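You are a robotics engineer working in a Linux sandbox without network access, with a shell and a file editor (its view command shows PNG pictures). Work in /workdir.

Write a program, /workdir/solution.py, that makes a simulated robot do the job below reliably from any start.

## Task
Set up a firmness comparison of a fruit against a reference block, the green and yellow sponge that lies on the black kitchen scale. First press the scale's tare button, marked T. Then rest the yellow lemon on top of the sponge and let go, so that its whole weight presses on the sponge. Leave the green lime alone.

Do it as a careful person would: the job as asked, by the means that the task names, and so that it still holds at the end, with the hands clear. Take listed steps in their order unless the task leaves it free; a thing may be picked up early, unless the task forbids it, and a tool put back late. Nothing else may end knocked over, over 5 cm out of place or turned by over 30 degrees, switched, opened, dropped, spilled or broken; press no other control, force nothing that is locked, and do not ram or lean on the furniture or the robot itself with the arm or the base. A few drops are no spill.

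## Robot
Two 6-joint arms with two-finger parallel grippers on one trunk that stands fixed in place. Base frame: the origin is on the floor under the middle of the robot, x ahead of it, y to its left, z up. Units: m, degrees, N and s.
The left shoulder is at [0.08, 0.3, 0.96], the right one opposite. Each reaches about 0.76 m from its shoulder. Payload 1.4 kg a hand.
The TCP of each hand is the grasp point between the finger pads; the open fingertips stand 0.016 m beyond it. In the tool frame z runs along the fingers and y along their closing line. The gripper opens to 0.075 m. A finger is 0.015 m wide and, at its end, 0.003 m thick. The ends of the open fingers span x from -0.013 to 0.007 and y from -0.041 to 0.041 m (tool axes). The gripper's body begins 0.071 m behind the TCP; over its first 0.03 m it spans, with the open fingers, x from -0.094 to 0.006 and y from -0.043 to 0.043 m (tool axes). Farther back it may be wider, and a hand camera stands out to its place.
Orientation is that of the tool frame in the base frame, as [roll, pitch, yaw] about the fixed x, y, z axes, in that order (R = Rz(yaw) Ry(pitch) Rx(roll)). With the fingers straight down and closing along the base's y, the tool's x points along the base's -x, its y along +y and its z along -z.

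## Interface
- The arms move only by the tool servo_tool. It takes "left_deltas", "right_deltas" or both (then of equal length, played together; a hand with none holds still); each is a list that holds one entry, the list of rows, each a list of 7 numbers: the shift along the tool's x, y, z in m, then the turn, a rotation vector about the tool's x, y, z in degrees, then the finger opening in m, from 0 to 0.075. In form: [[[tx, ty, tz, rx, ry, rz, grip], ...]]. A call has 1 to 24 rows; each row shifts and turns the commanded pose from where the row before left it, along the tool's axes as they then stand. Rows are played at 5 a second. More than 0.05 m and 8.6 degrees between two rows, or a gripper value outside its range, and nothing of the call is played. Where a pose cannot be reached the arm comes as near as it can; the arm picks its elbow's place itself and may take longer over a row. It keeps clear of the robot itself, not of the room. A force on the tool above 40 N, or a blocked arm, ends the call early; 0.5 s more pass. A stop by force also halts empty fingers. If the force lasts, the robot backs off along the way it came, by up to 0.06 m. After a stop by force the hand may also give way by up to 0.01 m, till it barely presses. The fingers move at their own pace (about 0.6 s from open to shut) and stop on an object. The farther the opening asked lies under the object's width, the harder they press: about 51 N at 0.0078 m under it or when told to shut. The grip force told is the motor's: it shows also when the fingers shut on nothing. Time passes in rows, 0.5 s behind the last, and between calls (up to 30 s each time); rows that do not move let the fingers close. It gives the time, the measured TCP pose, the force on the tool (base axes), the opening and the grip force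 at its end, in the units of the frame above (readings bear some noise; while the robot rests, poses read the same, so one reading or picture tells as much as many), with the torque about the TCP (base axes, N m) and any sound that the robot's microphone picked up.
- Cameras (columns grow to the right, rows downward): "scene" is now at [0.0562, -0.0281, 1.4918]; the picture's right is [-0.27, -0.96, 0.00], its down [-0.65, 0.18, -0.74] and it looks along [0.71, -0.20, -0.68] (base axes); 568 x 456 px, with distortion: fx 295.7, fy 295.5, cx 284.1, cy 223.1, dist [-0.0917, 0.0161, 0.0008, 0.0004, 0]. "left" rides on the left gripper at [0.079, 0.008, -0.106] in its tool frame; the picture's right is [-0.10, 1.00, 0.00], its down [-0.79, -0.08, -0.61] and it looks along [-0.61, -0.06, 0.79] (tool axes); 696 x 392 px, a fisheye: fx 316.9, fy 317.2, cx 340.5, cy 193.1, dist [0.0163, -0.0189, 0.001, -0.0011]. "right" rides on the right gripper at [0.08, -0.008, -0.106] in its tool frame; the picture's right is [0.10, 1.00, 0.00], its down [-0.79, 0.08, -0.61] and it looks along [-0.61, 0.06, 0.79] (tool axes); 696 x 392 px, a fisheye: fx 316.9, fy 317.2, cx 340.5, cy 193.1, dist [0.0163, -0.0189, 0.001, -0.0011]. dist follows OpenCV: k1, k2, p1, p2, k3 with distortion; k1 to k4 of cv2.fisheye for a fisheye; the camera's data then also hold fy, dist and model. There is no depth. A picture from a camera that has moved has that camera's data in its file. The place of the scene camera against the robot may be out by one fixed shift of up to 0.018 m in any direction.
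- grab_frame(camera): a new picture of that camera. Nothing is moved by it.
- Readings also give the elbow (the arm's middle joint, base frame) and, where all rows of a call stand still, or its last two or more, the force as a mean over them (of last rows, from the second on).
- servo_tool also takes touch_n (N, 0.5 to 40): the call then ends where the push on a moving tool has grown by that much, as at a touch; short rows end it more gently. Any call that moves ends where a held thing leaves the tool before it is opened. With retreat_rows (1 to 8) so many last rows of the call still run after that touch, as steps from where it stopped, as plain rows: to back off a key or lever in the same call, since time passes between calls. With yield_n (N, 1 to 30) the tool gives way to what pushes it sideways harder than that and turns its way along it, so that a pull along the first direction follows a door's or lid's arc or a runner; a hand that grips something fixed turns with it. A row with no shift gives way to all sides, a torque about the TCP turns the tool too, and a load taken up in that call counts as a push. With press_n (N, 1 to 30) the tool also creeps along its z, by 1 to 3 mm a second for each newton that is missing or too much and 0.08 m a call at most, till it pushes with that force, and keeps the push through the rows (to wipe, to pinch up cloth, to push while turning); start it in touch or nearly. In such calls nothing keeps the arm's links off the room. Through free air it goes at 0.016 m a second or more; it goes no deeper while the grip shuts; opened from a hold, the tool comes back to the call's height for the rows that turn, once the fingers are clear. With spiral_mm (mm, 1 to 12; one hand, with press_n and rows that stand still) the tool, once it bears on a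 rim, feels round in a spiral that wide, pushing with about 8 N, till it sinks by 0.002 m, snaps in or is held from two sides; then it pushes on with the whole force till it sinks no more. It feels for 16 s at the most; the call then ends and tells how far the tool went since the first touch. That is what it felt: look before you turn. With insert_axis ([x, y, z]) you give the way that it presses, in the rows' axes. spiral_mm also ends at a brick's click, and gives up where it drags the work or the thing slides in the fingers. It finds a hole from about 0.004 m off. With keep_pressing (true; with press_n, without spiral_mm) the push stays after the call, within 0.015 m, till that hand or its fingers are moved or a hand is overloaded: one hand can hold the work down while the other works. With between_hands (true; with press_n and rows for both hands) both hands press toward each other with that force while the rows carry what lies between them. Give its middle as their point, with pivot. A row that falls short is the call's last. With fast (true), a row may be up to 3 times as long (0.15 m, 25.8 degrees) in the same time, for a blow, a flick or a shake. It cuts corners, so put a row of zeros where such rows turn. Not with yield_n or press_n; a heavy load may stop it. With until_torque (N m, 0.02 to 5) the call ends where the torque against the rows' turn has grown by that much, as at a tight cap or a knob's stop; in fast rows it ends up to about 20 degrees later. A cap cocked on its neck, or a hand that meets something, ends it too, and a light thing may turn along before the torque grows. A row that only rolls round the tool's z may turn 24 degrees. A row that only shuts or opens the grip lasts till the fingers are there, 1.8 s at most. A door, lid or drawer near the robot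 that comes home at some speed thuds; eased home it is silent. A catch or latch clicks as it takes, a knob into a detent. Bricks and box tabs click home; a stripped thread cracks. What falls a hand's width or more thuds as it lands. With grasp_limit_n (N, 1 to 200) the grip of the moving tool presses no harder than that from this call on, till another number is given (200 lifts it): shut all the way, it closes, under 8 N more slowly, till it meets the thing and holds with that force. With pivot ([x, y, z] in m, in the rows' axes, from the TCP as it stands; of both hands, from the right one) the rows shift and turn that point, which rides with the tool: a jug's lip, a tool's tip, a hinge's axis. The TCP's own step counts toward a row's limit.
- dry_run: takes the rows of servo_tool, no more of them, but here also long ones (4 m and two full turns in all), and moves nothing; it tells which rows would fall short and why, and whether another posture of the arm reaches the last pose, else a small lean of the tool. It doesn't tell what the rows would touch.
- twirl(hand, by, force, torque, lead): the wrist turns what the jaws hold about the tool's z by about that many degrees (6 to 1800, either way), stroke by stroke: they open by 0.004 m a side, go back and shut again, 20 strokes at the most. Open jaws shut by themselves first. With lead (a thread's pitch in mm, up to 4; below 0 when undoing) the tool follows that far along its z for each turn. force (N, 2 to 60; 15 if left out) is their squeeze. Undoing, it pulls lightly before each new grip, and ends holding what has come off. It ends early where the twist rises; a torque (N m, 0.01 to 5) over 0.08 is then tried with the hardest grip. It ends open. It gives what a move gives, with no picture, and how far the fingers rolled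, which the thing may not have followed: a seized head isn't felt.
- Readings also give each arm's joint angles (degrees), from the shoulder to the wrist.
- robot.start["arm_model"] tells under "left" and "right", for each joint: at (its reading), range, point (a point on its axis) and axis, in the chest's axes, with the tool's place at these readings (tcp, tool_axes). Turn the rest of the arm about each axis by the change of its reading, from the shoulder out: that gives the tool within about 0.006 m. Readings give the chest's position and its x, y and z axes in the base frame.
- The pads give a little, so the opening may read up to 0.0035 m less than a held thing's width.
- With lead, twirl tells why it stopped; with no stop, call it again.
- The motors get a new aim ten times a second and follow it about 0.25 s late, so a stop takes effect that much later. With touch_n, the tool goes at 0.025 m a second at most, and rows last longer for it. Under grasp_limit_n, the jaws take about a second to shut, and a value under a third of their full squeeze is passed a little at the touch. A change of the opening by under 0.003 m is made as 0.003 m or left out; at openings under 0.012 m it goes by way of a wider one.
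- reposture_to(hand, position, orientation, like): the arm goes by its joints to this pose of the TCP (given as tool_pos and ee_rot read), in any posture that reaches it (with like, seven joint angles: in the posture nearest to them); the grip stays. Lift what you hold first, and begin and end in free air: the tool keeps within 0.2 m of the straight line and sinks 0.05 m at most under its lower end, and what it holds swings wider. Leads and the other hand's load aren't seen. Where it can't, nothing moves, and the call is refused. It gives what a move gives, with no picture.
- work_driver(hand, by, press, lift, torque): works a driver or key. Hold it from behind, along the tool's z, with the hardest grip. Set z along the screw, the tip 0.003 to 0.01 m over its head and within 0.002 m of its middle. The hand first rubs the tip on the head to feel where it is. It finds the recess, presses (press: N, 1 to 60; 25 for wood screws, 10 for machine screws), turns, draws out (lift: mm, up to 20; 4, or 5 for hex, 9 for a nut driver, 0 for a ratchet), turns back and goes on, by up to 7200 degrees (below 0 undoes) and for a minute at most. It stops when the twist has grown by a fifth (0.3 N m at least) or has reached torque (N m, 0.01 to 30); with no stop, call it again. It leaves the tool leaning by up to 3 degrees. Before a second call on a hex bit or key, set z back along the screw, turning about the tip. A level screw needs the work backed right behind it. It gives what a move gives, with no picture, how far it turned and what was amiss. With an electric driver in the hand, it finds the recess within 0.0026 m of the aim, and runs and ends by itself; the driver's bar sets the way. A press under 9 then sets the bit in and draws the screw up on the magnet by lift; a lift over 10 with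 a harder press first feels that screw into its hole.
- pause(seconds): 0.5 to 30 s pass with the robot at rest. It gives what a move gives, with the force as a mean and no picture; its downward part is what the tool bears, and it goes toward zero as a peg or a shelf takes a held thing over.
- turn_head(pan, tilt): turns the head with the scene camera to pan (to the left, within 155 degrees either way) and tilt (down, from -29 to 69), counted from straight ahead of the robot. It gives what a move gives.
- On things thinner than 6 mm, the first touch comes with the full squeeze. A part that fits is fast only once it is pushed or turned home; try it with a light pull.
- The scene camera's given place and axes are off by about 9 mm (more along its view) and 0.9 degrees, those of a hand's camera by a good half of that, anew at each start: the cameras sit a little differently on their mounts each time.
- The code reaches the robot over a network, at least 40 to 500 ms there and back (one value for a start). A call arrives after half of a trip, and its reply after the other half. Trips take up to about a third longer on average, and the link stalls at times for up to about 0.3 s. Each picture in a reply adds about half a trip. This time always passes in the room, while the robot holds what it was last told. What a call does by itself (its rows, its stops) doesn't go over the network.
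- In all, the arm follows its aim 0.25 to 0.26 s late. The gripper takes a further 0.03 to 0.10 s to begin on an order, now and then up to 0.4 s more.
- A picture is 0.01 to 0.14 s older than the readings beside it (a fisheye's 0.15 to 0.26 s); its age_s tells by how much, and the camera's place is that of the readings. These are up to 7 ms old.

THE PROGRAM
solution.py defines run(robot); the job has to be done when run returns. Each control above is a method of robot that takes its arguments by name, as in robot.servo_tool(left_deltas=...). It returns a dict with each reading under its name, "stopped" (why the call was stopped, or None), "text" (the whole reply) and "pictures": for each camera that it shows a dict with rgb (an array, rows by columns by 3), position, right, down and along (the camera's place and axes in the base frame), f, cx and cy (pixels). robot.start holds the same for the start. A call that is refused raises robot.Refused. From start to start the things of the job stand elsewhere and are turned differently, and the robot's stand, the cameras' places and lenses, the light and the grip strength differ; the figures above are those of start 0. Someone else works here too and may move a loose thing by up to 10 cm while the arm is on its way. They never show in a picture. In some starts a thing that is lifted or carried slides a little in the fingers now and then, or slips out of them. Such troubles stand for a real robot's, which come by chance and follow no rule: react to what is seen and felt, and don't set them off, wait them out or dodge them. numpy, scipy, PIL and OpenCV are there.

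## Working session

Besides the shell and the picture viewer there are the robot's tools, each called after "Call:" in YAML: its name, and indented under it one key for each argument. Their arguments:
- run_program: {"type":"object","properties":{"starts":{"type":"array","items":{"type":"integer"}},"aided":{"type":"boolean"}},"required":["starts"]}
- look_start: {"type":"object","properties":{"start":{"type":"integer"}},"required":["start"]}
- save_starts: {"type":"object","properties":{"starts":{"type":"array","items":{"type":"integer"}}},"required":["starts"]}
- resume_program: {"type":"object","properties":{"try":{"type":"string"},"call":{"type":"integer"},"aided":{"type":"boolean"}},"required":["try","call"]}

Start 0 reads:
t: 0.0
left_tool_pos: [0.3086, 0.3008, 0.8852]
left_ee_rot: [-179.8, 0.8, 180.0]
left_contact_force: [-0.3, -0.7, 0.3]
left_torque: [0.03, -0.01, 0.0]
left_width: 0.075
left_gripper_force: 0.0
left_joint angles: [-0.3, 7.8, 0.0, 118.2, 53.2, 89.8, -0.3]
left_elbow: [0.1161, 0.3001, 1.222]
right_tool_pos: [0.2995, -0.2439, 0.8842]
right_ee_rot: [179.6, 0.1, 179.9]
right_contact_force: [-0.9, -0.3, -0.3]
right_torque: [0.0, -0.01, 0.0]
right_width: 0.075
right_gripper_force: 0.0
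right_joint angles: [11.0, 7.7, 0.0, 118.7, 53.4, 89.6, 11.1]
right_elbow: [0.114, -0.2889, 1.2219]
chest position: [0.0001, 0.0001, 0.9601]
chest axes: [[1.0, 0.0, 0.0], [0.0, 1.0, 0.0], [0.0, 0.0, 1.0]]
head pan, tilt: [-15.4, 42.5]
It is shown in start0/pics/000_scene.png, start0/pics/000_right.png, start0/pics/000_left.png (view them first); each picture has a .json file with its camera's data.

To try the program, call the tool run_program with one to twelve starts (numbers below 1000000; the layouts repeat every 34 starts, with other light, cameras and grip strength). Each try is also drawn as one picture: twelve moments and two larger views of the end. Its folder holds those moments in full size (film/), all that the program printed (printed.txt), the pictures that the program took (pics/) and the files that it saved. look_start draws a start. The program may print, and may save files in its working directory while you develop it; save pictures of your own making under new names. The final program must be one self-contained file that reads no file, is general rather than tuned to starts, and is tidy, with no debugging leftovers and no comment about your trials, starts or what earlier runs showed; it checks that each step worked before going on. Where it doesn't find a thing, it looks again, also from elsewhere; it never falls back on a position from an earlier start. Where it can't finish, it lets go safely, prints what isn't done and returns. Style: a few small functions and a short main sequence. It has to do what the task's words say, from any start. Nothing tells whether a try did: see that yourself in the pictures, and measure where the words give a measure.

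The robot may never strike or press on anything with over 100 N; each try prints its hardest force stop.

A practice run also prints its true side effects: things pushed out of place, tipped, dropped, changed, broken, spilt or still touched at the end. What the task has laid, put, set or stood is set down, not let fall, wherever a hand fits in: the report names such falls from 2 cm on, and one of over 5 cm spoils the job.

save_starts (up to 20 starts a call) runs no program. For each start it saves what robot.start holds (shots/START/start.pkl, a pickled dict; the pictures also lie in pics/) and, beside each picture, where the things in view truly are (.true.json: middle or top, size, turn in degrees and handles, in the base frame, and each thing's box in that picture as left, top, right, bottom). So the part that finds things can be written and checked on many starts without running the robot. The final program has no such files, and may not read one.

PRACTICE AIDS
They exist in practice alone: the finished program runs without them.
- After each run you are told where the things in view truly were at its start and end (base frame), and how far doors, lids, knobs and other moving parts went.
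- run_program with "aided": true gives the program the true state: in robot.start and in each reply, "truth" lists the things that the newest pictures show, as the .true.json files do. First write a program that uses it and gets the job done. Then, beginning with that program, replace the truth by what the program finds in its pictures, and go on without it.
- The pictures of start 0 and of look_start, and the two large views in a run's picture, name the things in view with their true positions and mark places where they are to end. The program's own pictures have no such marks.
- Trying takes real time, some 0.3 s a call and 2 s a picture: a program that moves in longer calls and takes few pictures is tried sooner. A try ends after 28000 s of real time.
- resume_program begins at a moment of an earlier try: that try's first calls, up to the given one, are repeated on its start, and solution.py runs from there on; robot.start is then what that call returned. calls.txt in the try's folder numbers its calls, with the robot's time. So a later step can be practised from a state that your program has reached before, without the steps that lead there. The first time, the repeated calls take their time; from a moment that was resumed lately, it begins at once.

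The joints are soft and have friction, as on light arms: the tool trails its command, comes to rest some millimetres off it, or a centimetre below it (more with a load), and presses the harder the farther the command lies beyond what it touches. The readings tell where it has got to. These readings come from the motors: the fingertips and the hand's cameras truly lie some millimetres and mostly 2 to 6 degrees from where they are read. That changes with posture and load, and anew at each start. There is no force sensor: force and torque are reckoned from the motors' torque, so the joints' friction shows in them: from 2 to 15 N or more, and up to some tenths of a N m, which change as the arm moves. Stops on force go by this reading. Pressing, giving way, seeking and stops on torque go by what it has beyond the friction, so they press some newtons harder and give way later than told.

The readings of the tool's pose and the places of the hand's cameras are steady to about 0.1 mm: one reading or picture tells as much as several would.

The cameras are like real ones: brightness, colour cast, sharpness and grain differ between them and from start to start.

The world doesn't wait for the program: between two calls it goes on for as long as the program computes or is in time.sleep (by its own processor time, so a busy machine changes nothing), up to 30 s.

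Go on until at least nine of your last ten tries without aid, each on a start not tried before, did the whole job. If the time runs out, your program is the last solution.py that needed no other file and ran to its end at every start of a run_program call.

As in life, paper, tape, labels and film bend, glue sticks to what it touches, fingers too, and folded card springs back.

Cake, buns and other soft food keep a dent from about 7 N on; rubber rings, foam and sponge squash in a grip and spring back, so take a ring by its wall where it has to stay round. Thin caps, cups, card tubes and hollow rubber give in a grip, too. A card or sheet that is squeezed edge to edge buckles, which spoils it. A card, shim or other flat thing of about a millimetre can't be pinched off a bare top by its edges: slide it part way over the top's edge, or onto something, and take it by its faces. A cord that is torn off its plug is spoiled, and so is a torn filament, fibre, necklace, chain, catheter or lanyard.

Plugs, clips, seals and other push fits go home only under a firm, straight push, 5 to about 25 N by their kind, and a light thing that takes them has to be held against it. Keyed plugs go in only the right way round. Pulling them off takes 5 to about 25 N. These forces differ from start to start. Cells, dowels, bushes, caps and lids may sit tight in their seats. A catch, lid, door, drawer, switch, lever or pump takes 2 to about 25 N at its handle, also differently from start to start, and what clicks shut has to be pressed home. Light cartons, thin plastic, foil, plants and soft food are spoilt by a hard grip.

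```bash
cd /workdir; ls -laR . | head -50; cat start0/pics/*.json; python3 -c "import cv2,scipy,numpy;print(cv2.__version__,scipy.__version__,numpy.__version__)"; nproc; free -g
```

```text
.:
total 16
drwxr-xr-x  4 agent agent 4096 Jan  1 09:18 .
drwxr-xr-x 22 root  root  4096 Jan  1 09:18 ..
drwxr-xr-x  2 agent agent 4096 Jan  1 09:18 pics
drwxr-xr-x  3 agent agent 4096 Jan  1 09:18 start0

./pics:
total 8
drwxr-xr-x 2 agent agent 4096 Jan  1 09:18 .
drwxr-xr-x 4 agent agent 4096 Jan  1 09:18 ..

./start0:
total 12
drwxr-xr-x 3 agent agent 4096 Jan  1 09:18 .
drwxr-xr-x 4 agent agent 4096 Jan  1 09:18 ..
drwxr-xr-x 2 agent agent 4096 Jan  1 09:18 pics

./start0/pics:
total 1064
drwxr-xr-x 2 agent agent   4096 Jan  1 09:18 .
drwxr-xr-x 3 agent agent   4096 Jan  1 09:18 ..
-rw-r--r-- 1 agent agent    274 Jan  1  1970 000_left.json
-rw-r--r-- 1 agent agent 361924 Jan  1  1970 000_left.png
-rw-r--r-- 1 agent agent    274 Jan  1  1970 000_right.json
-rw-r--r-- 1 agent agent 334610 Jan  1  1970 000_right.png
-rw-r--r-- 1 agent agent    276 Jan  1  1970 000_scene.json
-rw-r--r-- 1 agent agent 366725 Jan  1  1970 000_scene.png
{"position": [0.2285, 0.3094, 0.9905], "right": [0.098, 0.9952, -0.0035], "down": [0.779, -0.0746, 0.6226], "along": [0.6194, -0.0638, -0.7825], "f": 316.9, "cx": 340.5, "cy": 193.1, "fy": 317.2, "dist": [0.0163, -0.0189, 0.001, -0.0011], "model": "fisheye", "age_s": 0.187}{"position": [0.2195, -0.2529, 0.9898], "right": [-0.0957, 0.9954, 0.0065], "down": [0.786, 0.0715, 0.6141], "along": [0.6109, 0.0639, -0.7892], "f": 316.9, "cx": 340.5, "cy": 193.1, "fy": 317.2, "dist": [0.0163, -0.0189, 0.001, -0.0011], "model": "fisheye", "age_s": 0.251}{"position": [0.0562, -0.0281, 1.4918], "right": [-0.265, -0.9643, 0.0], "down": [-0.6515, 0.179, -0.7372], "along":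 [0.7109, -0.1954, -0.6756], "f": 295.7, "cx": 284.1, "cy": 223.1, "fy": 295.5, "dist": [-0.0917, 0.0161, 0.0008, 0.0004, 0], "model": "radial", "age_s": 0.043}4.12.0 1.16.1 2.3.5
2
               total        used        free      shared  buff/cache   available
Mem:               3           0           3           0           0           3
Swap:              0           0           0
```

View /workdir/start0/pics/000_scene.png

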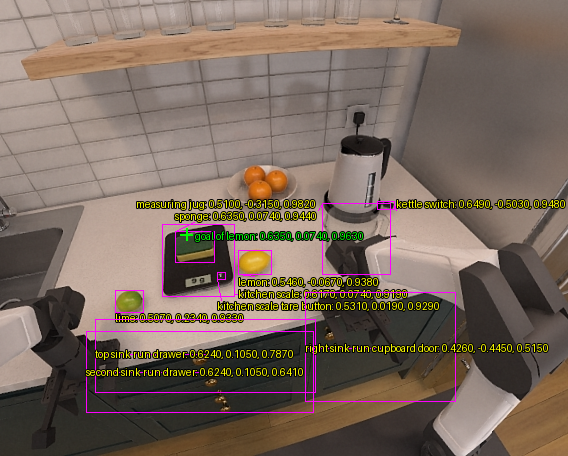

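View /workdir/start0/pics/000_right.png

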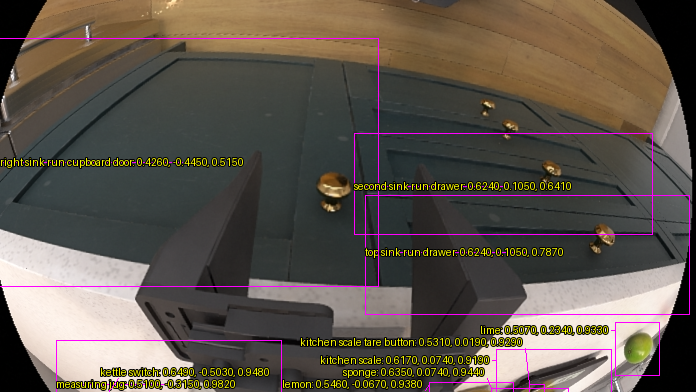

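View /workdir/start0/pics/000_left.png

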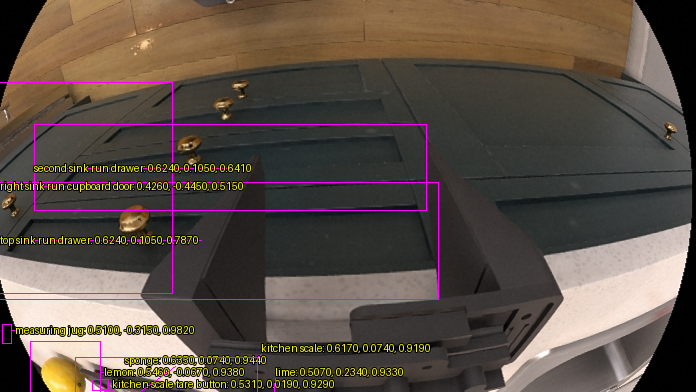

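Call:
save_starts:
  starts: [0,1,2,3,4,5,6,7,8,9,10,11,12,13,14,15,16,17,18,19]

```text
shots/0: start.pkl, pics/000_scene.true.json, pics/000_right.true.json, pics/000_left.true.json
shots/1: start.pkl, pics/000_scene.true.json, pics/000_right.true.json, pics/000_left.true.json
shots/2: start.pkl, pics/000_scene.true.json, pics/000_right.true.json, pics/000_left.true.json
shots/3: start.pkl, pics/000_scene.true.json, pics/000_right.true.json, pics/000_left.true.json
shots/4: start.pkl, pics/000_scene.true.json, pics/000_right.true.json, pics/000_left.true.json
shots/5: start.pkl, pics/000_scene.true.json, pics/000_right.true.json, pics/000_left.true.json
shots/6: start.pkl, pics/000_scene.true.json, pics/000_right.true.json, pics/000_left.true.json
shots/7: start.pkl, pics/000_scene.true.json, pics/000_right.true.json, pics/000_left.true.json
shots/8: start.pkl, pics/000_scene.true.json, pics/000_right.true.json, pics/000_left.true.json
shots/9: start.pkl, pics/000_scene.true.json, pics/000_right.true.json, pics/000_left.true.json
shots/10: start.pkl, pics/000_scene.true.json, pics/000_right.true.json, pics/000_left.true.json
shots/11: start.pkl, pics/000_scene.true.json, pics/000_right.true.json, pics/000_left.true.json
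shots/12: start.pkl, pics/000_scene.true.json, pics/000_right.true.json, pics/000_left.true.json
shots/13: start.pkl, pics/000_scene.true.json, pics/000_right.true.json, pics/000_left.true.json
shots/14: start.pkl, pics/000_scene.true.json, pics/000_right.true.json, pics/000_left.true.json
shots/15: start.pkl, pics/000_scene.true.json, pics/000_right.true.json, pics/000_left.true.json
shots/16: start.pkl, pics/000_scene.true.json, pics/000_right.true.json, pics/000_left.true.json
shots/17: start.pkl, pics/000_scene.true.json, pics/000_right.true.json, pics/000_left.true.json
shots/18: start.pkl, pics/000_scene.true.json, pics/000_right.true.json, pics/000_left.true.json
shots/19: start.pkl, pics/000_scene.true.json, pics/000_right.true.json, pics/000_left.true.json
```

```bash
cd /workdir; ls shots/0 shots/0/pics; cat shots/0/pics/000_scene.true.json; echo; python3 -c "
import pickle
d=pickle.load(open('shots/0/start.pkl','rb'))
for k,v in d.items():
    if k=='pictures':
        for c,p in v.items(): print(c,{a:(b if a!='rgb' else b.shape) for a,b in p.items()})
    else: print(k,repr(v))
"
```

```text
shots/0:
pics
start.pkl

shots/0/pics:
000_left.json
000_left.png
000_left.true.json
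000_right.json
000_right.png
000_right.true.json
000_scene.json
000_scene.png
000_scene.true.json
{"time_s": 0.0, "things": [{"name": "kitchen scale tare button", "centre": [0.531, 0.019, 0.929], "handles": [[0.531, 0.019, 0.931]], "moves": "slides", "axis": [0.0, 0.0, -1.0], "now": -0.0, "shut_open": [0.0, 0.002], "box": [217, 272, 225, 279]}, {"name": "lemon", "centre": [0.546, -0.067, 0.938], "corners": [[0.575, -0.066, 0.936], [0.542, -0.029, 0.938], [0.517, -0.063, 0.94], [0.551, -0.113, 0.939]], "top_z": 0.967, "box": [238, 250, 271, 274]}, {"name": "sponge", "centre": [0.635, 0.074, 0.944], "corners": [[0.665, 0.029, 0.931], [0.665, 0.119, 0.931], [0.605, 0.119, 0.931], [0.605, 0.029, 0.957]], "top_z": 0.96, "box": [175, 231, 214, 262]}, {"name": "lime", "centre": [0.507, 0.234, 0.933], "corners": [[0.527, 0.218, 0.936], [0.515, 0.262, 0.932], [0.487, 0.251, 0.931], [0.497, 0.208, 0.93]], "top_z": 0.957, "box": [115, 290, 143, 312]}, {"name": "measuring jug", "centre": [0.51, -0.315, 0.982], "size": [0.173, 0.12, 0.145], "yaw": -90.0, "tilt": 0, "foot_top_z": [0.91, 1.055], "handles": [[0.51, -0.395, 0.99]], "box": [322, 203, 390, 274]}, {"name": "top sink run drawer", "centre": [0.624, 0.105, 0.787], "handles": [[0.393, 0.105, 0.805]], "moves": "slides", "axis": [-1.0, 0.0, 0.0], "now": 0.0, "shut_open": [0.0, 0.475], "box": [95, 319, 315, 392]}, {"name": "kitchen scale", "centre": [0.617, 0.074, 0.919], "size": [0.17, 0.22, 0.018], "yaw": -90.0, "tilt": 0, "foot_top_z": [0.91, 0.928], "box": [162, 224, 234, 296]}, {"name": "right sink run cupboard door", "centre": [0.426, -0.445, 0.515], "handles": [[0.393, -0.232, 0.756]], "moves": "turns", "axis": [0.0, 0.0, 1.0], "pivot": [0.417, -0.693, 0.514], "now": 0.0, "shut_open": [0.0, 94.0], "box": [305, 292, 455, 401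]}, {"name": "kettle switch", "centre": [0.649, -0.503, 0.948], "handles": [[0.646, -0.507, 0.952]], "moves": "turns", "axis": [0.76, -0.64, 0.0], "pivot": [0.674, -0.473, 0.948], "now": 0.0, "shut_open": [0.0, 14.0], "box": [377, 201, 394, 209]}, {"name": "second sink run drawer", "centre": [0.624, 0.105, 0.641], "handles": [[0.393, 0.105, 0.659]], "moves": "slides", "axis": [-1.0, 0.0, 0.0], "now": 0.0, "shut_open": [0.0, 0.475], "box": [86, 331, 313, 412]}]}
stopped None
text 't: 0.0\nleft_tool_pos: [0.3086, 0.3008, 0.8852]\nleft_ee_rot: [-179.8, 0.8, 180.0]\nleft_contact_force: [-0.3, -0.7, 0.3]\nleft_torque: [0.03, -0.01, 0.0]\nleft_width: 0.075\nleft_gripper_force: 0.0\nleft_joint angles: [-0.3, 7.8, 0.0, 118.2, 53.2, 89.8, -0.3]\nleft_elbow: [0.1161, 0.3001, 1.222]\nright_tool_pos: [0.2995, -0.2439, 0.8842]\nright_ee_rot: [179.6, 0.1, 179.9]\nright_contact_force: [-0.9, -0.3, -0.3]\nright_torque: [0.0, -0.01, 0.0]\nright_width: 0.075\nright_gripper_force: 0.0\nright_joint angles: [11.0, 7.7, 0.0, 118.7, 53.4, 89.6, 11.1]\nright_elbow: [0.114, -0.2889, 1.2219]\nchest position: [0.0001, 0.0001, 0.9601]\nchest axes: [[1.0, 0.0, 0.0], [0.0, 1.0, 0.0], [0.0, 0.0, 1.0]]\nhead pan, tilt: [-15.4, 42.5]'
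t 0.0
left_tool_pos [0.3086, 0.3008, 0.8852]
left_ee_rot [-179.8, 0.8, 180.0]
left_contact_force [-0.3, -0.7, 0.3]
left_torque [0.03, -0.01, 0.0]
left_width 0.075
left_gripper_force 0.0
left_joint angles [-0.3, 7.8, 0.0, 118.2, 53.2, 89.8, -0.3]
left_elbow [0.1161, 0.3001, 1.222]
right_tool_pos [0.2995, -0.2439, 0.8842]
right_ee_rot [179.6, 0.1, 179.9]
right_contact_force [-0.9, -0.3, -0.3]
right_torque [0.0, -0.01, 0.0]
right_width 0.075
right_gripper_force 0.0
right_joint angles [11.0, 7.7, 0.0, 118.7, 53.4, 89.6, 11.1]
right_elbow [0.114, -0.2889, 1.2219]
chest position [0.0001, 0.0001, 0.9601]
chest axes [[1.0, 0.0, 0.0], [0.0, 1.0, 0.0], [0.0, 0.0, 1.0]]
head pan, tilt [-15.4, 42.5]
scene {'position': array([ 0.0562, -0.0281,  1.4918]), 'right': array([-0.265 , -0.9643,  0.    ]), 'down': array([-0.6515,  0.179 , -0.7372]), 'along': array([ 0.7109, -0.1954, -0.6756]), 'f': 295.7, 'cx': 284.1, 'cy': 223.1, 'fy': 295.5, 'dist': array([-0.0917,  0.0161,  0.0008,  0.0004,  0.    ]), 'model': 'radial', 'age_s': 0.043, 'rgb': (456, 568, 3)}
right {'position': array([ 0.2195, -0.2529,  0.9898]), 'right': array([-0.0957,  0.9954,  0.0065]), 'down': array([0.786 , 0.0715, 0.6141]), 'along': array([ 0.6109,  0.0639, -0.7892]), 'f': 316.9, 'cx': 340.5, 'cy': 193.1, 'fy': 317.2, 'dist': array([ 0.0163, -0.0189,  0.001 , -0.0011]), 'model': 'fisheye', 'age_s': 0.251, 'rgb': (392, 696, 3)}
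left {'position': array([0.2285, 0.3094, 0.9905]), 'right': array([ 0.098 ,  0.9952, -0.0035]), 'down': array([ 0.779 , -0.0746,  0.6226]), 'along': array([ 0.6194, -0.0638, -0.7825]), 'f': 316.9, 'cx': 340.5, 'cy': 193.1, 'fy': 317.2, 'dist': array([ 0.0163, -0.0189,  0.001 , -0.0011]), 'model': 'fisheye', 'age_s': 0.187, 'rgb': (392, 696, 3)}
arm_model {'left': {'at': [-0.31, 7.84, 0.0, 118.15, 53.25, 89.76, -0.33], 'range': [[-148.0, 173.0], [-88.0, 118.0], [0.0, 0.0], [2.0, 175.0], [-88.0, 88.0], [2.0, 178.0], [-118.0, 118.0]], 'point': [[0.06, 0.3, -0.0409], [0.08, 0.3001, 0.0], [0.08, 0.3001, 0.0], [0.116, 0.3003, 0.2615], [0.3495, 0.3015, 0.1661], [0.39, 0.3018, 0.0926], [0.3509, 0.3014, 0.0568]], 'axis': [[0.0, 0.0, -1.0], [-0.0054, 1.0, 0.0], [0.0, 0.0, 0.0], [-0.0054, 1.0, 0.0], [-0.0054, 1.0, 0.0], [0.9999, 0.0054, 0.0133], [-0.0133, 0.0041, 0.9999]], 'slides': [False, False, False, False, False, False, False], 'tcp': [0.3087, 0.3009, -0.0748], 'tool_axes': [[-0.9999, 0.0003, -0.0133], [0.0004, 1.0, -0.004], [0.0133, -0.0041, -0.9999]]}, 'right': {'at': [10.97, 7.67, 0.0, 118.7, 53.41, 89.61, 11.06], 'range': [[-148.0, 173.0], [-88.0, 118.0], [0.0, 0.0], [2.0, 175.0], [-88.0, 88.0], [2.0, 178.0], [-118.0, 118.0]], 'point': [[0.06, -0.3, -0.0409], [0.0796, -0.2962, 0.0], [0.0796, -0.2962, 0.0], [0.1142, -0.2895, 0.2616], [0.3428, -0.2451, 0.1647], [0.3819, -0.2376, 0.0908], [0.3432, -0.2449, 0.0554]], 'axis': [[0.0, 0.0, 1.0], [-0.1903, 0.9817, 0.0], [0.0, 0.0, 0.0], [-0.1903, 0.9817, 0.0], [-0.1903, 0.9817, 0.0], [-0.9817, -0.1903, -0.0039], [0.0025, 0.0074, -1.0]], 'slides': [False, False, False, False, False, False, False], 'tcp': [0.2995, -0.2438, -0.0757], 'tool_axes': [[-1.0, 0.0015, -0.0025], [0.0014, 1.0, 0.0074], [0.0025, 0.0074, -1.0]]}}
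```

Call:
save_starts:
  starts: [20,21,22,23,24,25,26,27,28,29,30,31,32,33]

```text
shots/20: start.pkl, pics/000_scene.true.json, pics/000_right.true.json, pics/000_left.true.json
start 21: the simulator could not run this start; take another
shots/22: start.pkl, pics/000_scene.true.json, pics/000_right.true.json, pics/000_left.true.json
shots/23: start.pkl, pics/000_scene.true.json, pics/000_right.true.json, pics/000_left.true.json
shots/24: start.pkl, pics/000_scene.true.json, pics/000_right.true.json, pics/000_left.true.json
shots/25: start.pkl, pics/000_scene.true.json, pics/000_right.true.json, pics/000_left.true.json
shots/26: start.pkl, pics/000_scene.true.json, pics/000_right.true.json, pics/000_left.true.json
shots/27: start.pkl, pics/000_scene.true.json, pics/000_right.true.json, pics/000_left.true.json
shots/28: start.pkl, pics/000_scene.true.json, pics/000_right.true.json, pics/000_left.true.json
shots/29: start.pkl, pics/000_scene.true.json, pics/000_right.true.json, pics/000_left.true.json
shots/30: start.pkl, pics/000_scene.true.json, pics/000_right.true.json, pics/000_left.true.json
shots/31: start.pkl, pics/000_scene.true.json, pics/000_right.true.json, pics/000_left.true.json
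shots/32: start.pkl, pics/000_scene.true.json, pics/000_right.true.json, pics/000_left.true.json
shots/33: start.pkl, pics/000_scene.true.json, pics/000_right.true.json, pics/000_left.true.json
```

```bash
cd /workdir; mkdir -p dev; cat > dev/summ.py <<'E'
import pickle,json,glob,os,numpy as np,cv2
ims=[]
for s in range(34):
    if not os.path.exists(f'shots/{s}/start.pkl'): continue
    d=pickle.load(open(f'shots/{s}/start.pkl','rb'))
    T={t['name']:t for t in json.load(open(f'shots/{s}/pics/000_scene.true.json'))['things']}
    def c(n): return T[n]['centre'] if n in T else None
    print(s,'scale',c('kitchen scale'),T['kitchen scale']['yaw'],T['kitchen scale']['size'],'btn',c('kitchen scale tare button'),'sp',c('sponge'),T['sponge']['top_z'],'lem',c('lemon'),T['lemon']['top_z'] if 'lemon' in T else None,'lime',c('lime'),'jug',c('measuring jug'),d['head pan, tilt'],d['left_tool_pos'],d['right_tool_pos'], d['chest position'])
    print('    ',[n for n in T if n not in('kitchen scale','kitchen scale tare button','sponge','lemon','lime')])
    im=d['pictures']['scene']['rgb'][:,:,::-1].copy()
    cv2.putText(im,str(s),(5,30),0,1,(0,0,255),2)
    ims.append(im)
while len(ims)%9: ims.append(ims[0]*0)
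for k in range(len(ims)//9):
    cv2.imwrite(f'dev/m{k}.png',np.vstack([np.hstack(ims[k*9+r*3:k*9+r*3+3]) for r in range(3)]))
E
python3 dev/summ.py
```

```text
0 scale [0.617, 0.074, 0.919] -90.0 [0.17, 0.22, 0.018] btn [0.531, 0.019, 0.929] sp [0.635, 0.074, 0.944] 0.96 lem [0.546, -0.067, 0.938] 0.967 lime [0.507, 0.234, 0.933] jug [0.51, -0.315, 0.982] [-15.4, 42.5] [0.3086, 0.3008, 0.8852] [0.2995, -0.2439, 0.8842] [0.0001, 0.0001, 0.9601]
     ['measuring jug', 'top sink run drawer', 'right sink run cupboard door', 'kettle switch', 'second sink run drawer']
1 scale [0.617, 0.159, 0.919] -90.0 [0.17, 0.22, 0.018] btn [0.531, 0.104, 0.929] sp [0.635, 0.159, 0.944] 0.96 lem [0.428, -0.12, 0.938] 0.967 lime [0.507, 0.319, 0.933] jug [0.51, -0.365, 0.982] [9.4, 54.9] [0.3062, 0.2975, 0.8851] [0.3052, -0.3019, 0.8844] [0.0001, -0.0, 0.9601]
     ['measuring jug', 'top sink run drawer', 'kettle switch', 'right sink run cupboard door', 'kettle base']
2 scale [0.617, 0.149, 0.919] -90.0 [0.17, 0.22, 0.018] btn [0.531, 0.094, 0.929] sp [0.635, 0.149, 0.944] 0.96 lem [0.624, -0.002, 0.938] 0.967 lime [0.507, 0.309, 0.933] jug [0.51, -0.365, 0.982] [2.1, 44.6] [0.3065, 0.3021, 0.8849] [0.3055, -0.3023, 0.8844] [0.0, 0.0001, 0.96]
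     ['measuring jug', 'top sink run drawer', 'kettle switch', 'right sink run cupboard door', 'kettle base']
3 scale [0.617, 0.109, 0.919] -90.0 [0.17, 0.22, 0.018] btn [0.531, 0.054, 0.929] sp [0.635, 0.109, 0.944] 0.96 lem [0.564, -0.088, 0.938] 0.967 lime [0.507, 0.269, 0.933] jug [0.51, -0.265, 0.982] [-7.3, 52.5] [0.3058, 0.3001, 0.8849] [0.3067, -0.2985, 0.8848] [-0.0, -0.0, 0.96]
     ['measuring jug', 'top sink run drawer', 'kettle switch', 'right sink run cupboard door', 'kettle base', 'second sink run drawer', 'kettle']
4 scale [0.617, 0.228, 0.919] -90.0 [0.17, 0.22, 0.018] btn [0.531, 0.173, 0.929] sp [0.635, 0.228, 0.944] 0.96 lem [0.517, 0.021, 0.938] 0.967 lime [0.507, 0.388, 0.933] jug [0.51, -0.315, 0.982] [16.3, 51.4] [0.3022, 0.2984, 0.8896] [0.2996, -0.2437, 0.8841] [-0.0002, 0.0001, 0.9598]
     ['measuring jug', 'top sink run drawer', 'kettle switch', 'right sink run cupboard door', 'second sink run drawer']
5 scale [0.617, 0.113, 0.919] -90.0 [0.17, 0.22, 0.018] btn [0.531, 0.058, 0.929] sp [0.635, 0.113, 0.944] 0.96 lem [0.607, -0.04, 0.938] 0.967 lime [0.507, 0.273, 0.933] jug [0.51, -0.265, 0.982] [19.2, 34.0] [0.3061, 0.2979, 0.885] [0.3082, -0.2981, 0.8847] [-0.0001, 0.0001, 0.96]
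     ['measuring jug', 'top sink run drawer', 'kettle switch', 'right sink run cupboard door', 'kettle base', 'second sink run drawer', 'kettle']
6 scale [0.617, 0.1, 0.919] -90.0 [0.17, 0.22, 0.018] btn [0.531, 0.045, 0.929] sp [0.635, 0.1, 0.944] 0.96 lem [0.535, -0.157, 0.938] 0.967 lime [0.507, 0.26, 0.933] jug [0.51, -0.315, 0.982] [6.5, 44.0] [0.3066, 0.2979, 0.8846] [0.2992, -0.246, 0.8842] [0.0001, 0.0001, 0.9599]
     ['measuring jug', 'top sink run drawer', 'right sink run cupboard door', 'kettle switch', 'second sink run drawer']
7 scale [0.567, 0.048, 0.919] -90.0 [0.17, 0.22, 0.018] btn [0.481, -0.007, 0.929] sp [0.585, 0.048, 0.944] 0.96 lem [0.59, -0.136, 0.938] 0.967 lime [0.457, 0.208, 0.933] jug [0.46, -0.365, 0.982] [8.9, 52.9] [0.3032, 0.3002, 1.0322] [0.2374, -0.4642, 1.0353] [0.0001, 0.0001, 0.9602]
     ['measuring jug', 'kettle switch', 'top sink run drawer', 'kettle lid', 'kettle', 'kettle base']
8 scale [0.567, 0.175, 0.919] -90.0 [0.17, 0.22, 0.018] btn [0.481, 0.12, 0.929] sp [0.585, 0.175, 0.944] 0.96 lem [0.565, 0.002, 0.938] 0.967 lime [0.457, 0.335, 0.933] jug [0.46, -0.365, 0.982] [20.1, 52.1] [0.3056, 0.3017, 1.0333] [0.2376, -0.4609, 1.0335] [-0.0001, 0.0001, 0.9599]
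     ['measuring jug', 'kettle switch', 'top sink run drawer', 'kettle lid', 'kettle']
9 scale [0.567, 0.196, 0.919] -90.0 [0.17, 0.22, 0.018] btn [0.481, 0.141, 0.929] sp [0.585, 0.196, 0.944] 0.96 lem [0.554, -0.025, 0.938] 0.967 lime [0.457, 0.356, 0.933] jug [0.46, -0.365, 0.982] [18.5, 55.2] [0.3056, 0.2998, 1.0336] [0.2379, -0.4608, 1.0344] [0.0001, 0.0001, 0.9602]
     ['measuring jug', 'kettle switch', 'top sink run drawer', 'kettle lid', 'kettle']
10 scale [0.576, 0.115, 0.919] -90.0 [0.17, 0.22, 0.018] btn [0.49, 0.06, 0.929] sp [0.594, 0.115, 0.944] 0.96 lem [0.426, -0.155, 0.938] 0.967 lime [0.466, 0.275, 0.933] jug [0.513, -0.365, 0.982] [2.9, 55.3] [0.307, 0.3001, 0.8844] [0.3087, -0.3008, 0.8849] [0.0001, -0.0, 0.96]
     ['measuring jug', 'top sink run drawer', 'kettle switch', 'right sink run cupboard door', 'kettle base']
11 scale [0.582, 0.115, 0.919] -90.0 [0.17, 0.22, 0.018] btn [0.496, 0.06, 0.929] sp [0.6, 0.115, 0.944] 0.96 lem [0.474, -0.142, 0.938] 0.967 lime [0.472, 0.275, 0.933] jug [0.51, -0.365, 0.982] [-0.3, 56.0] [0.3057, 0.302, 0.8854] [0.3027, -0.2983, 0.8847] [0.0001, 0.0, 0.96]
     ['measuring jug', 'top sink run drawer', 'kettle switch', 'right sink run cupboard door']
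12 scale [0.617, 0.129, 0.919] -90.0 [0.17, 0.22, 0.018] btn [0.531, 0.074, 0.929] sp [0.635, 0.129, 0.944] 0.96 lem [0.434, -0.123, 0.938] 0.967 lime [0.507, 0.289, 0.933] jug [0.51, -0.415, 0.982] [-13.1, 41.1] [0.3055, 0.302, 0.8842] [0.3056, -0.3023, 0.8842] [-0.0002, 0.0001, 0.9601]
     ['measuring jug', 'top sink run drawer']
13 scale [0.567, 0.007, 0.919] -90.0 [0.17, 0.22, 0.018] btn [0.481, -0.048, 0.929] sp [0.585, 0.007, 0.944] 0.96 lem [0.551, -0.213, 0.938] 0.967 lime [0.457, 0.167, 0.933] jug [0.46, -0.515, 0.982] [-18.0, 56.5] [0.306, 0.3023, 1.0333] [0.2371, -0.4625, 1.0346] [-0.0002, 0.0003, 0.9601]
     ['measuring jug', 'kettle switch']
14 scale [0.567, 0.122, 0.919] -90.0 [0.17, 0.22, 0.018] btn [0.481, 0.067, 0.929] sp [0.585, 0.122, 0.944] 0.96 lem [0.543, -0.16, 0.938] 0.967 lime [0.457, 0.282, 0.933] jug [0.46, -0.415, 0.982] [10.8, 45.2] [0.3063, 0.3002, 1.0336] [0.2373, -0.4641, 1.035] [0.0, 0.0001, 0.9601]
     ['measuring jug', 'kettle switch', 'kettle lid']
15 scale [0.617, 0.021, 0.919] -90.0 [0.17, 0.22, 0.018] btn [0.531, -0.034, 0.929] sp [0.635, 0.021, 0.944] 0.96 lem [0.441, -0.198, 0.938] 0.967 lime [0.507, 0.181, 0.933] jug [0.51, -0.365, 0.982] [-20.8, 44.0] [0.3064, 0.2994, 0.8849] [0.3067, -0.3025, 0.8844] [-0.0001, 0.0001, 0.96]
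     ['measuring jug', 'top sink run drawer', 'kettle switch', 'right sink run cupboard door', 'kettle base']
16 scale [0.567, 0.035, 0.919] -90.0 [0.17, 0.22, 0.018] btn [0.481, -0.02, 0.929] sp [0.585, 0.035, 0.944] 0.96 lem [0.528, -0.157, 0.938] 0.967 lime [0.457, 0.195, 0.933] jug [0.46, -0.365, 0.982] [-3.4, 37.2] [0.3063, 0.298, 1.033] [0.2368, -0.4624, 1.034] [0.0001, -0.0001, 0.9601]
     ['measuring jug', 'kettle switch', 'top sink run drawer', 'kettle lid', 'kettle']
17 scale [0.567, 0.206, 0.919] -90.0 [0.17, 0.22, 0.018] btn [0.481, 0.151, 0.929] sp [0.585, 0.206, 0.944] 0.96 lem [0.583, 0.004, 0.938] 0.967 lime [0.457, 0.366, 0.933] jug [0.46, -0.315, 0.982] [24.6, 47.9] [0.3036, 0.2992, 1.0312] [0.2379, -0.4606, 1.0335] [-0.0001, 0.0001, 0.9599]
     ['measuring jug', 'kettle switch', 'top sink run drawer', 'kettle', 'kettle lid']
18 scale [0.617, 0.145, 0.919] -90.0 [0.17, 0.22, 0.018] btn [0.531, 0.09, 0.929] sp [0.635, 0.145, 0.944] 0.96 lem [0.483, -0.078, 0.938] 0.967 lime [0.507, 0.305, 0.933] jug [0.51, -0.265, 0.982] [9.8, 39.3] [0.3047, 0.2998, 0.8865] [0.3032, -0.3021, 0.885] [0.0001, 0.0001, 0.9599]
     ['measuring jug', 'top sink run drawer', 'kettle switch', 'right sink run cupboard door', 'kettle base', 'second sink run drawer', 'kettle']
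19 scale [0.567, 0.125, 0.919] -90.0 [0.17, 0.22, 0.018] btn [0.481, 0.07, 0.929] sp [0.585, 0.125, 0.944] 0.96 lem [0.464, -0.089, 0.938] 0.967 lime [0.457, 0.285, 0.933] jug [0.46, -0.315, 0.982] [10.2, 54.3] [0.3112, 0.2977, 1.0324] [0.2364, -0.463, 1.0347] [0.0001, 0.0, 0.96]
     ['measuring jug', 'kettle switch', 'top sink run drawer', 'kettle', 'kettle lid', 'kettle base']
20 scale [0.567, -0.005, 0.919] -90.0 [0.17, 0.22, 0.018] btn [0.481, -0.06, 0.929] sp [0.585, -0.005, 0.944] 0.96 lem [0.505, -0.155, 0.938] 0.967 lime [0.457, 0.155, 0.933] jug [0.46, -0.515, 0.982] [3.1, 53.1] [0.3059, 0.3004, 1.0334] [0.2368, -0.4626, 1.0345] [-0.0001, -0.0, 0.9601]
     ['measuring jug', 'kettle switch']
22 scale [0.529, 0.065, 0.919] -90.0 [0.17, 0.22, 0.018] btn [0.443, 0.01, 0.929] sp [0.547, 0.065, 0.944] 0.96 lem [0.466, -0.226, 0.938] 0.967 lime [0.419, 0.225, 0.933] jug [0.51, -0.415, 0.982] [-16.1, 54.1] [0.2999, 0.2448, 0.8856] [0.307, -0.3028, 0.8846] [0.0, 0.0002, 0.9599]
     ['measuring jug', 'top sink run drawer', 'orange']
23 scale [0.528, 0.115, 0.919] -90.0 [0.17, 0.22, 0.018] btn [0.442, 0.06, 0.929] sp [0.546, 0.115, 0.944] 0.96 lem [0.429, -0.116, 0.938] 0.967 lime [0.418, 0.275, 0.933] jug [0.51, -0.365, 0.982] [-13.5, 57.3] [0.2995, 0.2453, 0.885] [0.3053, -0.3026, 0.8844] [0.0002, -0.0001, 0.9602]
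     ['measuring jug', 'top sink run drawer', 'kettle switch', 'right sink run cupboard door', 'kettle base', 'second sink run drawer']
24 scale [0.58, 0.115, 0.919] -90.0 [0.17, 0.22, 0.018] btn [0.494, 0.06, 0.929] sp [0.598, 0.115, 0.944] 0.96 lem [0.468, -0.109, 0.938] 0.967 lime [0.47, 0.275, 0.933] jug [0.51, -0.365, 0.982] [-5.4, 48.1] [0.3063, 0.3004, 0.8852] [0.3071, -0.3004, 0.8846] [0.0001, -0.0, 0.9601]
     ['measuring jug', 'top sink run drawer', 'kettle switch', 'right sink run cupboard door', 'kettle base']
25 scale [0.554, 0.015, 0.919] -90.0 [0.17, 0.22, 0.018] btn [0.468, -0.04, 0.929] sp [0.572, 0.015, 0.944] 0.96 lem [0.535, -0.134, 0.938] 0.967 lime [0.444, 0.175, 0.933] jug [0.51, -0.465, 0.982] [3.7, 41.1] [0.3084, 0.2977, 0.8845] [0.3076, -0.3009, 0.8839] [-0.0, 0.0001, 0.9598]
     ['measuring jug', 'top sink run drawer']
26 scale [0.617, -0.016, 0.919] -90.0 [0.17, 0.22, 0.018] btn [0.531, -0.071, 0.929] sp [0.635, -0.016, 0.944] 0.96 lem [0.426, -0.206, 0.938] 0.967 lime [0.507, 0.144, 0.933] jug [0.51, -0.415, 0.982] [-28.0, 45.0] [0.307, 0.3023, 0.8702] [0.3072, -0.3016, 0.8845] [0.0, -0.0, 0.96]
     ['measuring jug', 'top sink run drawer']
27 scale [0.598, 0.065, 0.919] -90.0 [0.17, 0.22, 0.018] btn [0.512, 0.01, 0.929] sp [0.616, 0.065, 0.944] 0.96 lem [0.556, -0.223, 0.938] 0.967 lime [0.488, 0.225, 0.933] jug [0.46, -0.415, 0.982] [-9.1, 46.2] [0.3064, 0.3002, 1.0333] [0.2368, -0.4631, 1.0343] [0.0, 0.0, 0.96]
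     ['measuring jug', 'kettle switch']
28 scale [0.617, 0.147, 0.919] -90.0 [0.17, 0.22, 0.018] btn [0.531, 0.092, 0.929] sp [0.635, 0.147, 0.944] 0.96 lem [0.526, -0.183, 0.938] 0.967 lime [0.507, 0.307, 0.933] jug [0.51, -0.365, 0.982] [-11.2, 46.5] [0.3028, 0.2996, 0.8898] [0.3078, -0.3021, 0.8849] [0.0, -0.0003, 0.96]
     ['measuring jug', 'top sink run drawer', 'kettle switch', 'right sink run cupboard door', 'kettle base']
29 scale [0.617, 0.036, 0.919] -90.0 [0.17, 0.22, 0.018] btn [0.531, -0.019, 0.929] sp [0.635, 0.036, 0.944] 0.96 lem [0.518, -0.126, 0.938] 0.967 lime [0.507, 0.196, 0.933] jug [0.51, -0.365, 0.982] [-9.9, 52.1] [0.3053, 0.2995, 0.8842] [0.3058, -0.302, 0.8844] [-0.0001, -0.0, 0.9601]
     ['measuring jug', 'top sink run drawer', 'kettle switch', 'right sink run cupboard door', 'kettle base']
30 scale [0.617, 0.155, 0.919] -90.0 [0.17, 0.22, 0.018] btn [0.531, 0.1, 0.929] sp [0.635, 0.155, 0.944] 0.96 lem [0.441, 0.002, 0.938] 0.967 lime [0.507, 0.315, 0.933] jug [0.511, -0.364, 0.982] [0.9, 46.9] [0.3069, 0.2977, 0.8847] [0.3083, -0.2999, 0.8842] [-0.0003, 0.0001, 0.9601]
     ['measuring jug', 'top sink run drawer', 'kettle switch', 'right sink run cupboard door', 'kettle base']
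31 scale [0.617, 0.092, 0.919] -90.0 [0.17, 0.22, 0.018] btn [0.531, 0.037, 0.929] sp [0.635, 0.092, 0.944] 0.96 lem [0.458, -0.066, 0.938] 0.967 lime [0.507, 0.252, 0.933] jug [0.51, -0.465, 0.982] [-0.4, 58.3] [0.3078, 0.3, 0.8855] [0.3071, -0.3002, 0.8846] [-0.0001, -0.0001, 0.96]
     ['measuring jug', 'top sink run drawer']
32 scale [0.617, 0.015, 0.919] -90.0 [0.17, 0.22, 0.018] btn [0.531, -0.04, 0.929] sp [0.635, 0.015, 0.944] 0.96 lem [0.588, -0.207, 0.938] 0.967 lime [0.507, 0.175, 0.933] jug [0.51, -0.365, 0.982] [-15.5, 40.6] [0.306, 0.3007, 0.8843] [0.3045, -0.3001, 0.8843] [-0.0, 0.0001, 0.96]
     ['measuring jug', 'top sink run drawer', 'kettle switch', 'right sink run cupboard door']
33 scale [0.527, 0.165, 0.919] -90.0 [0.17, 0.22, 0.018] btn [0.441, 0.11, 0.929] sp [0.545, 0.165, 0.944] 0.96 lem [0.443, -0.062, 0.938] 0.967 lime [0.417, 0.325, 0.933] jug [0.46, -0.315, 0.982] [14.5, 53.7] [0.3059, 0.2975, 1.0328] [0.238, -0.461, 1.0341] [-0.0, -0.0001, 0.9599]
     ['measuring jug', 'kettle switch', 'top sink run drawer', 'kettle', 'kettle lid', 'kettle base']
```

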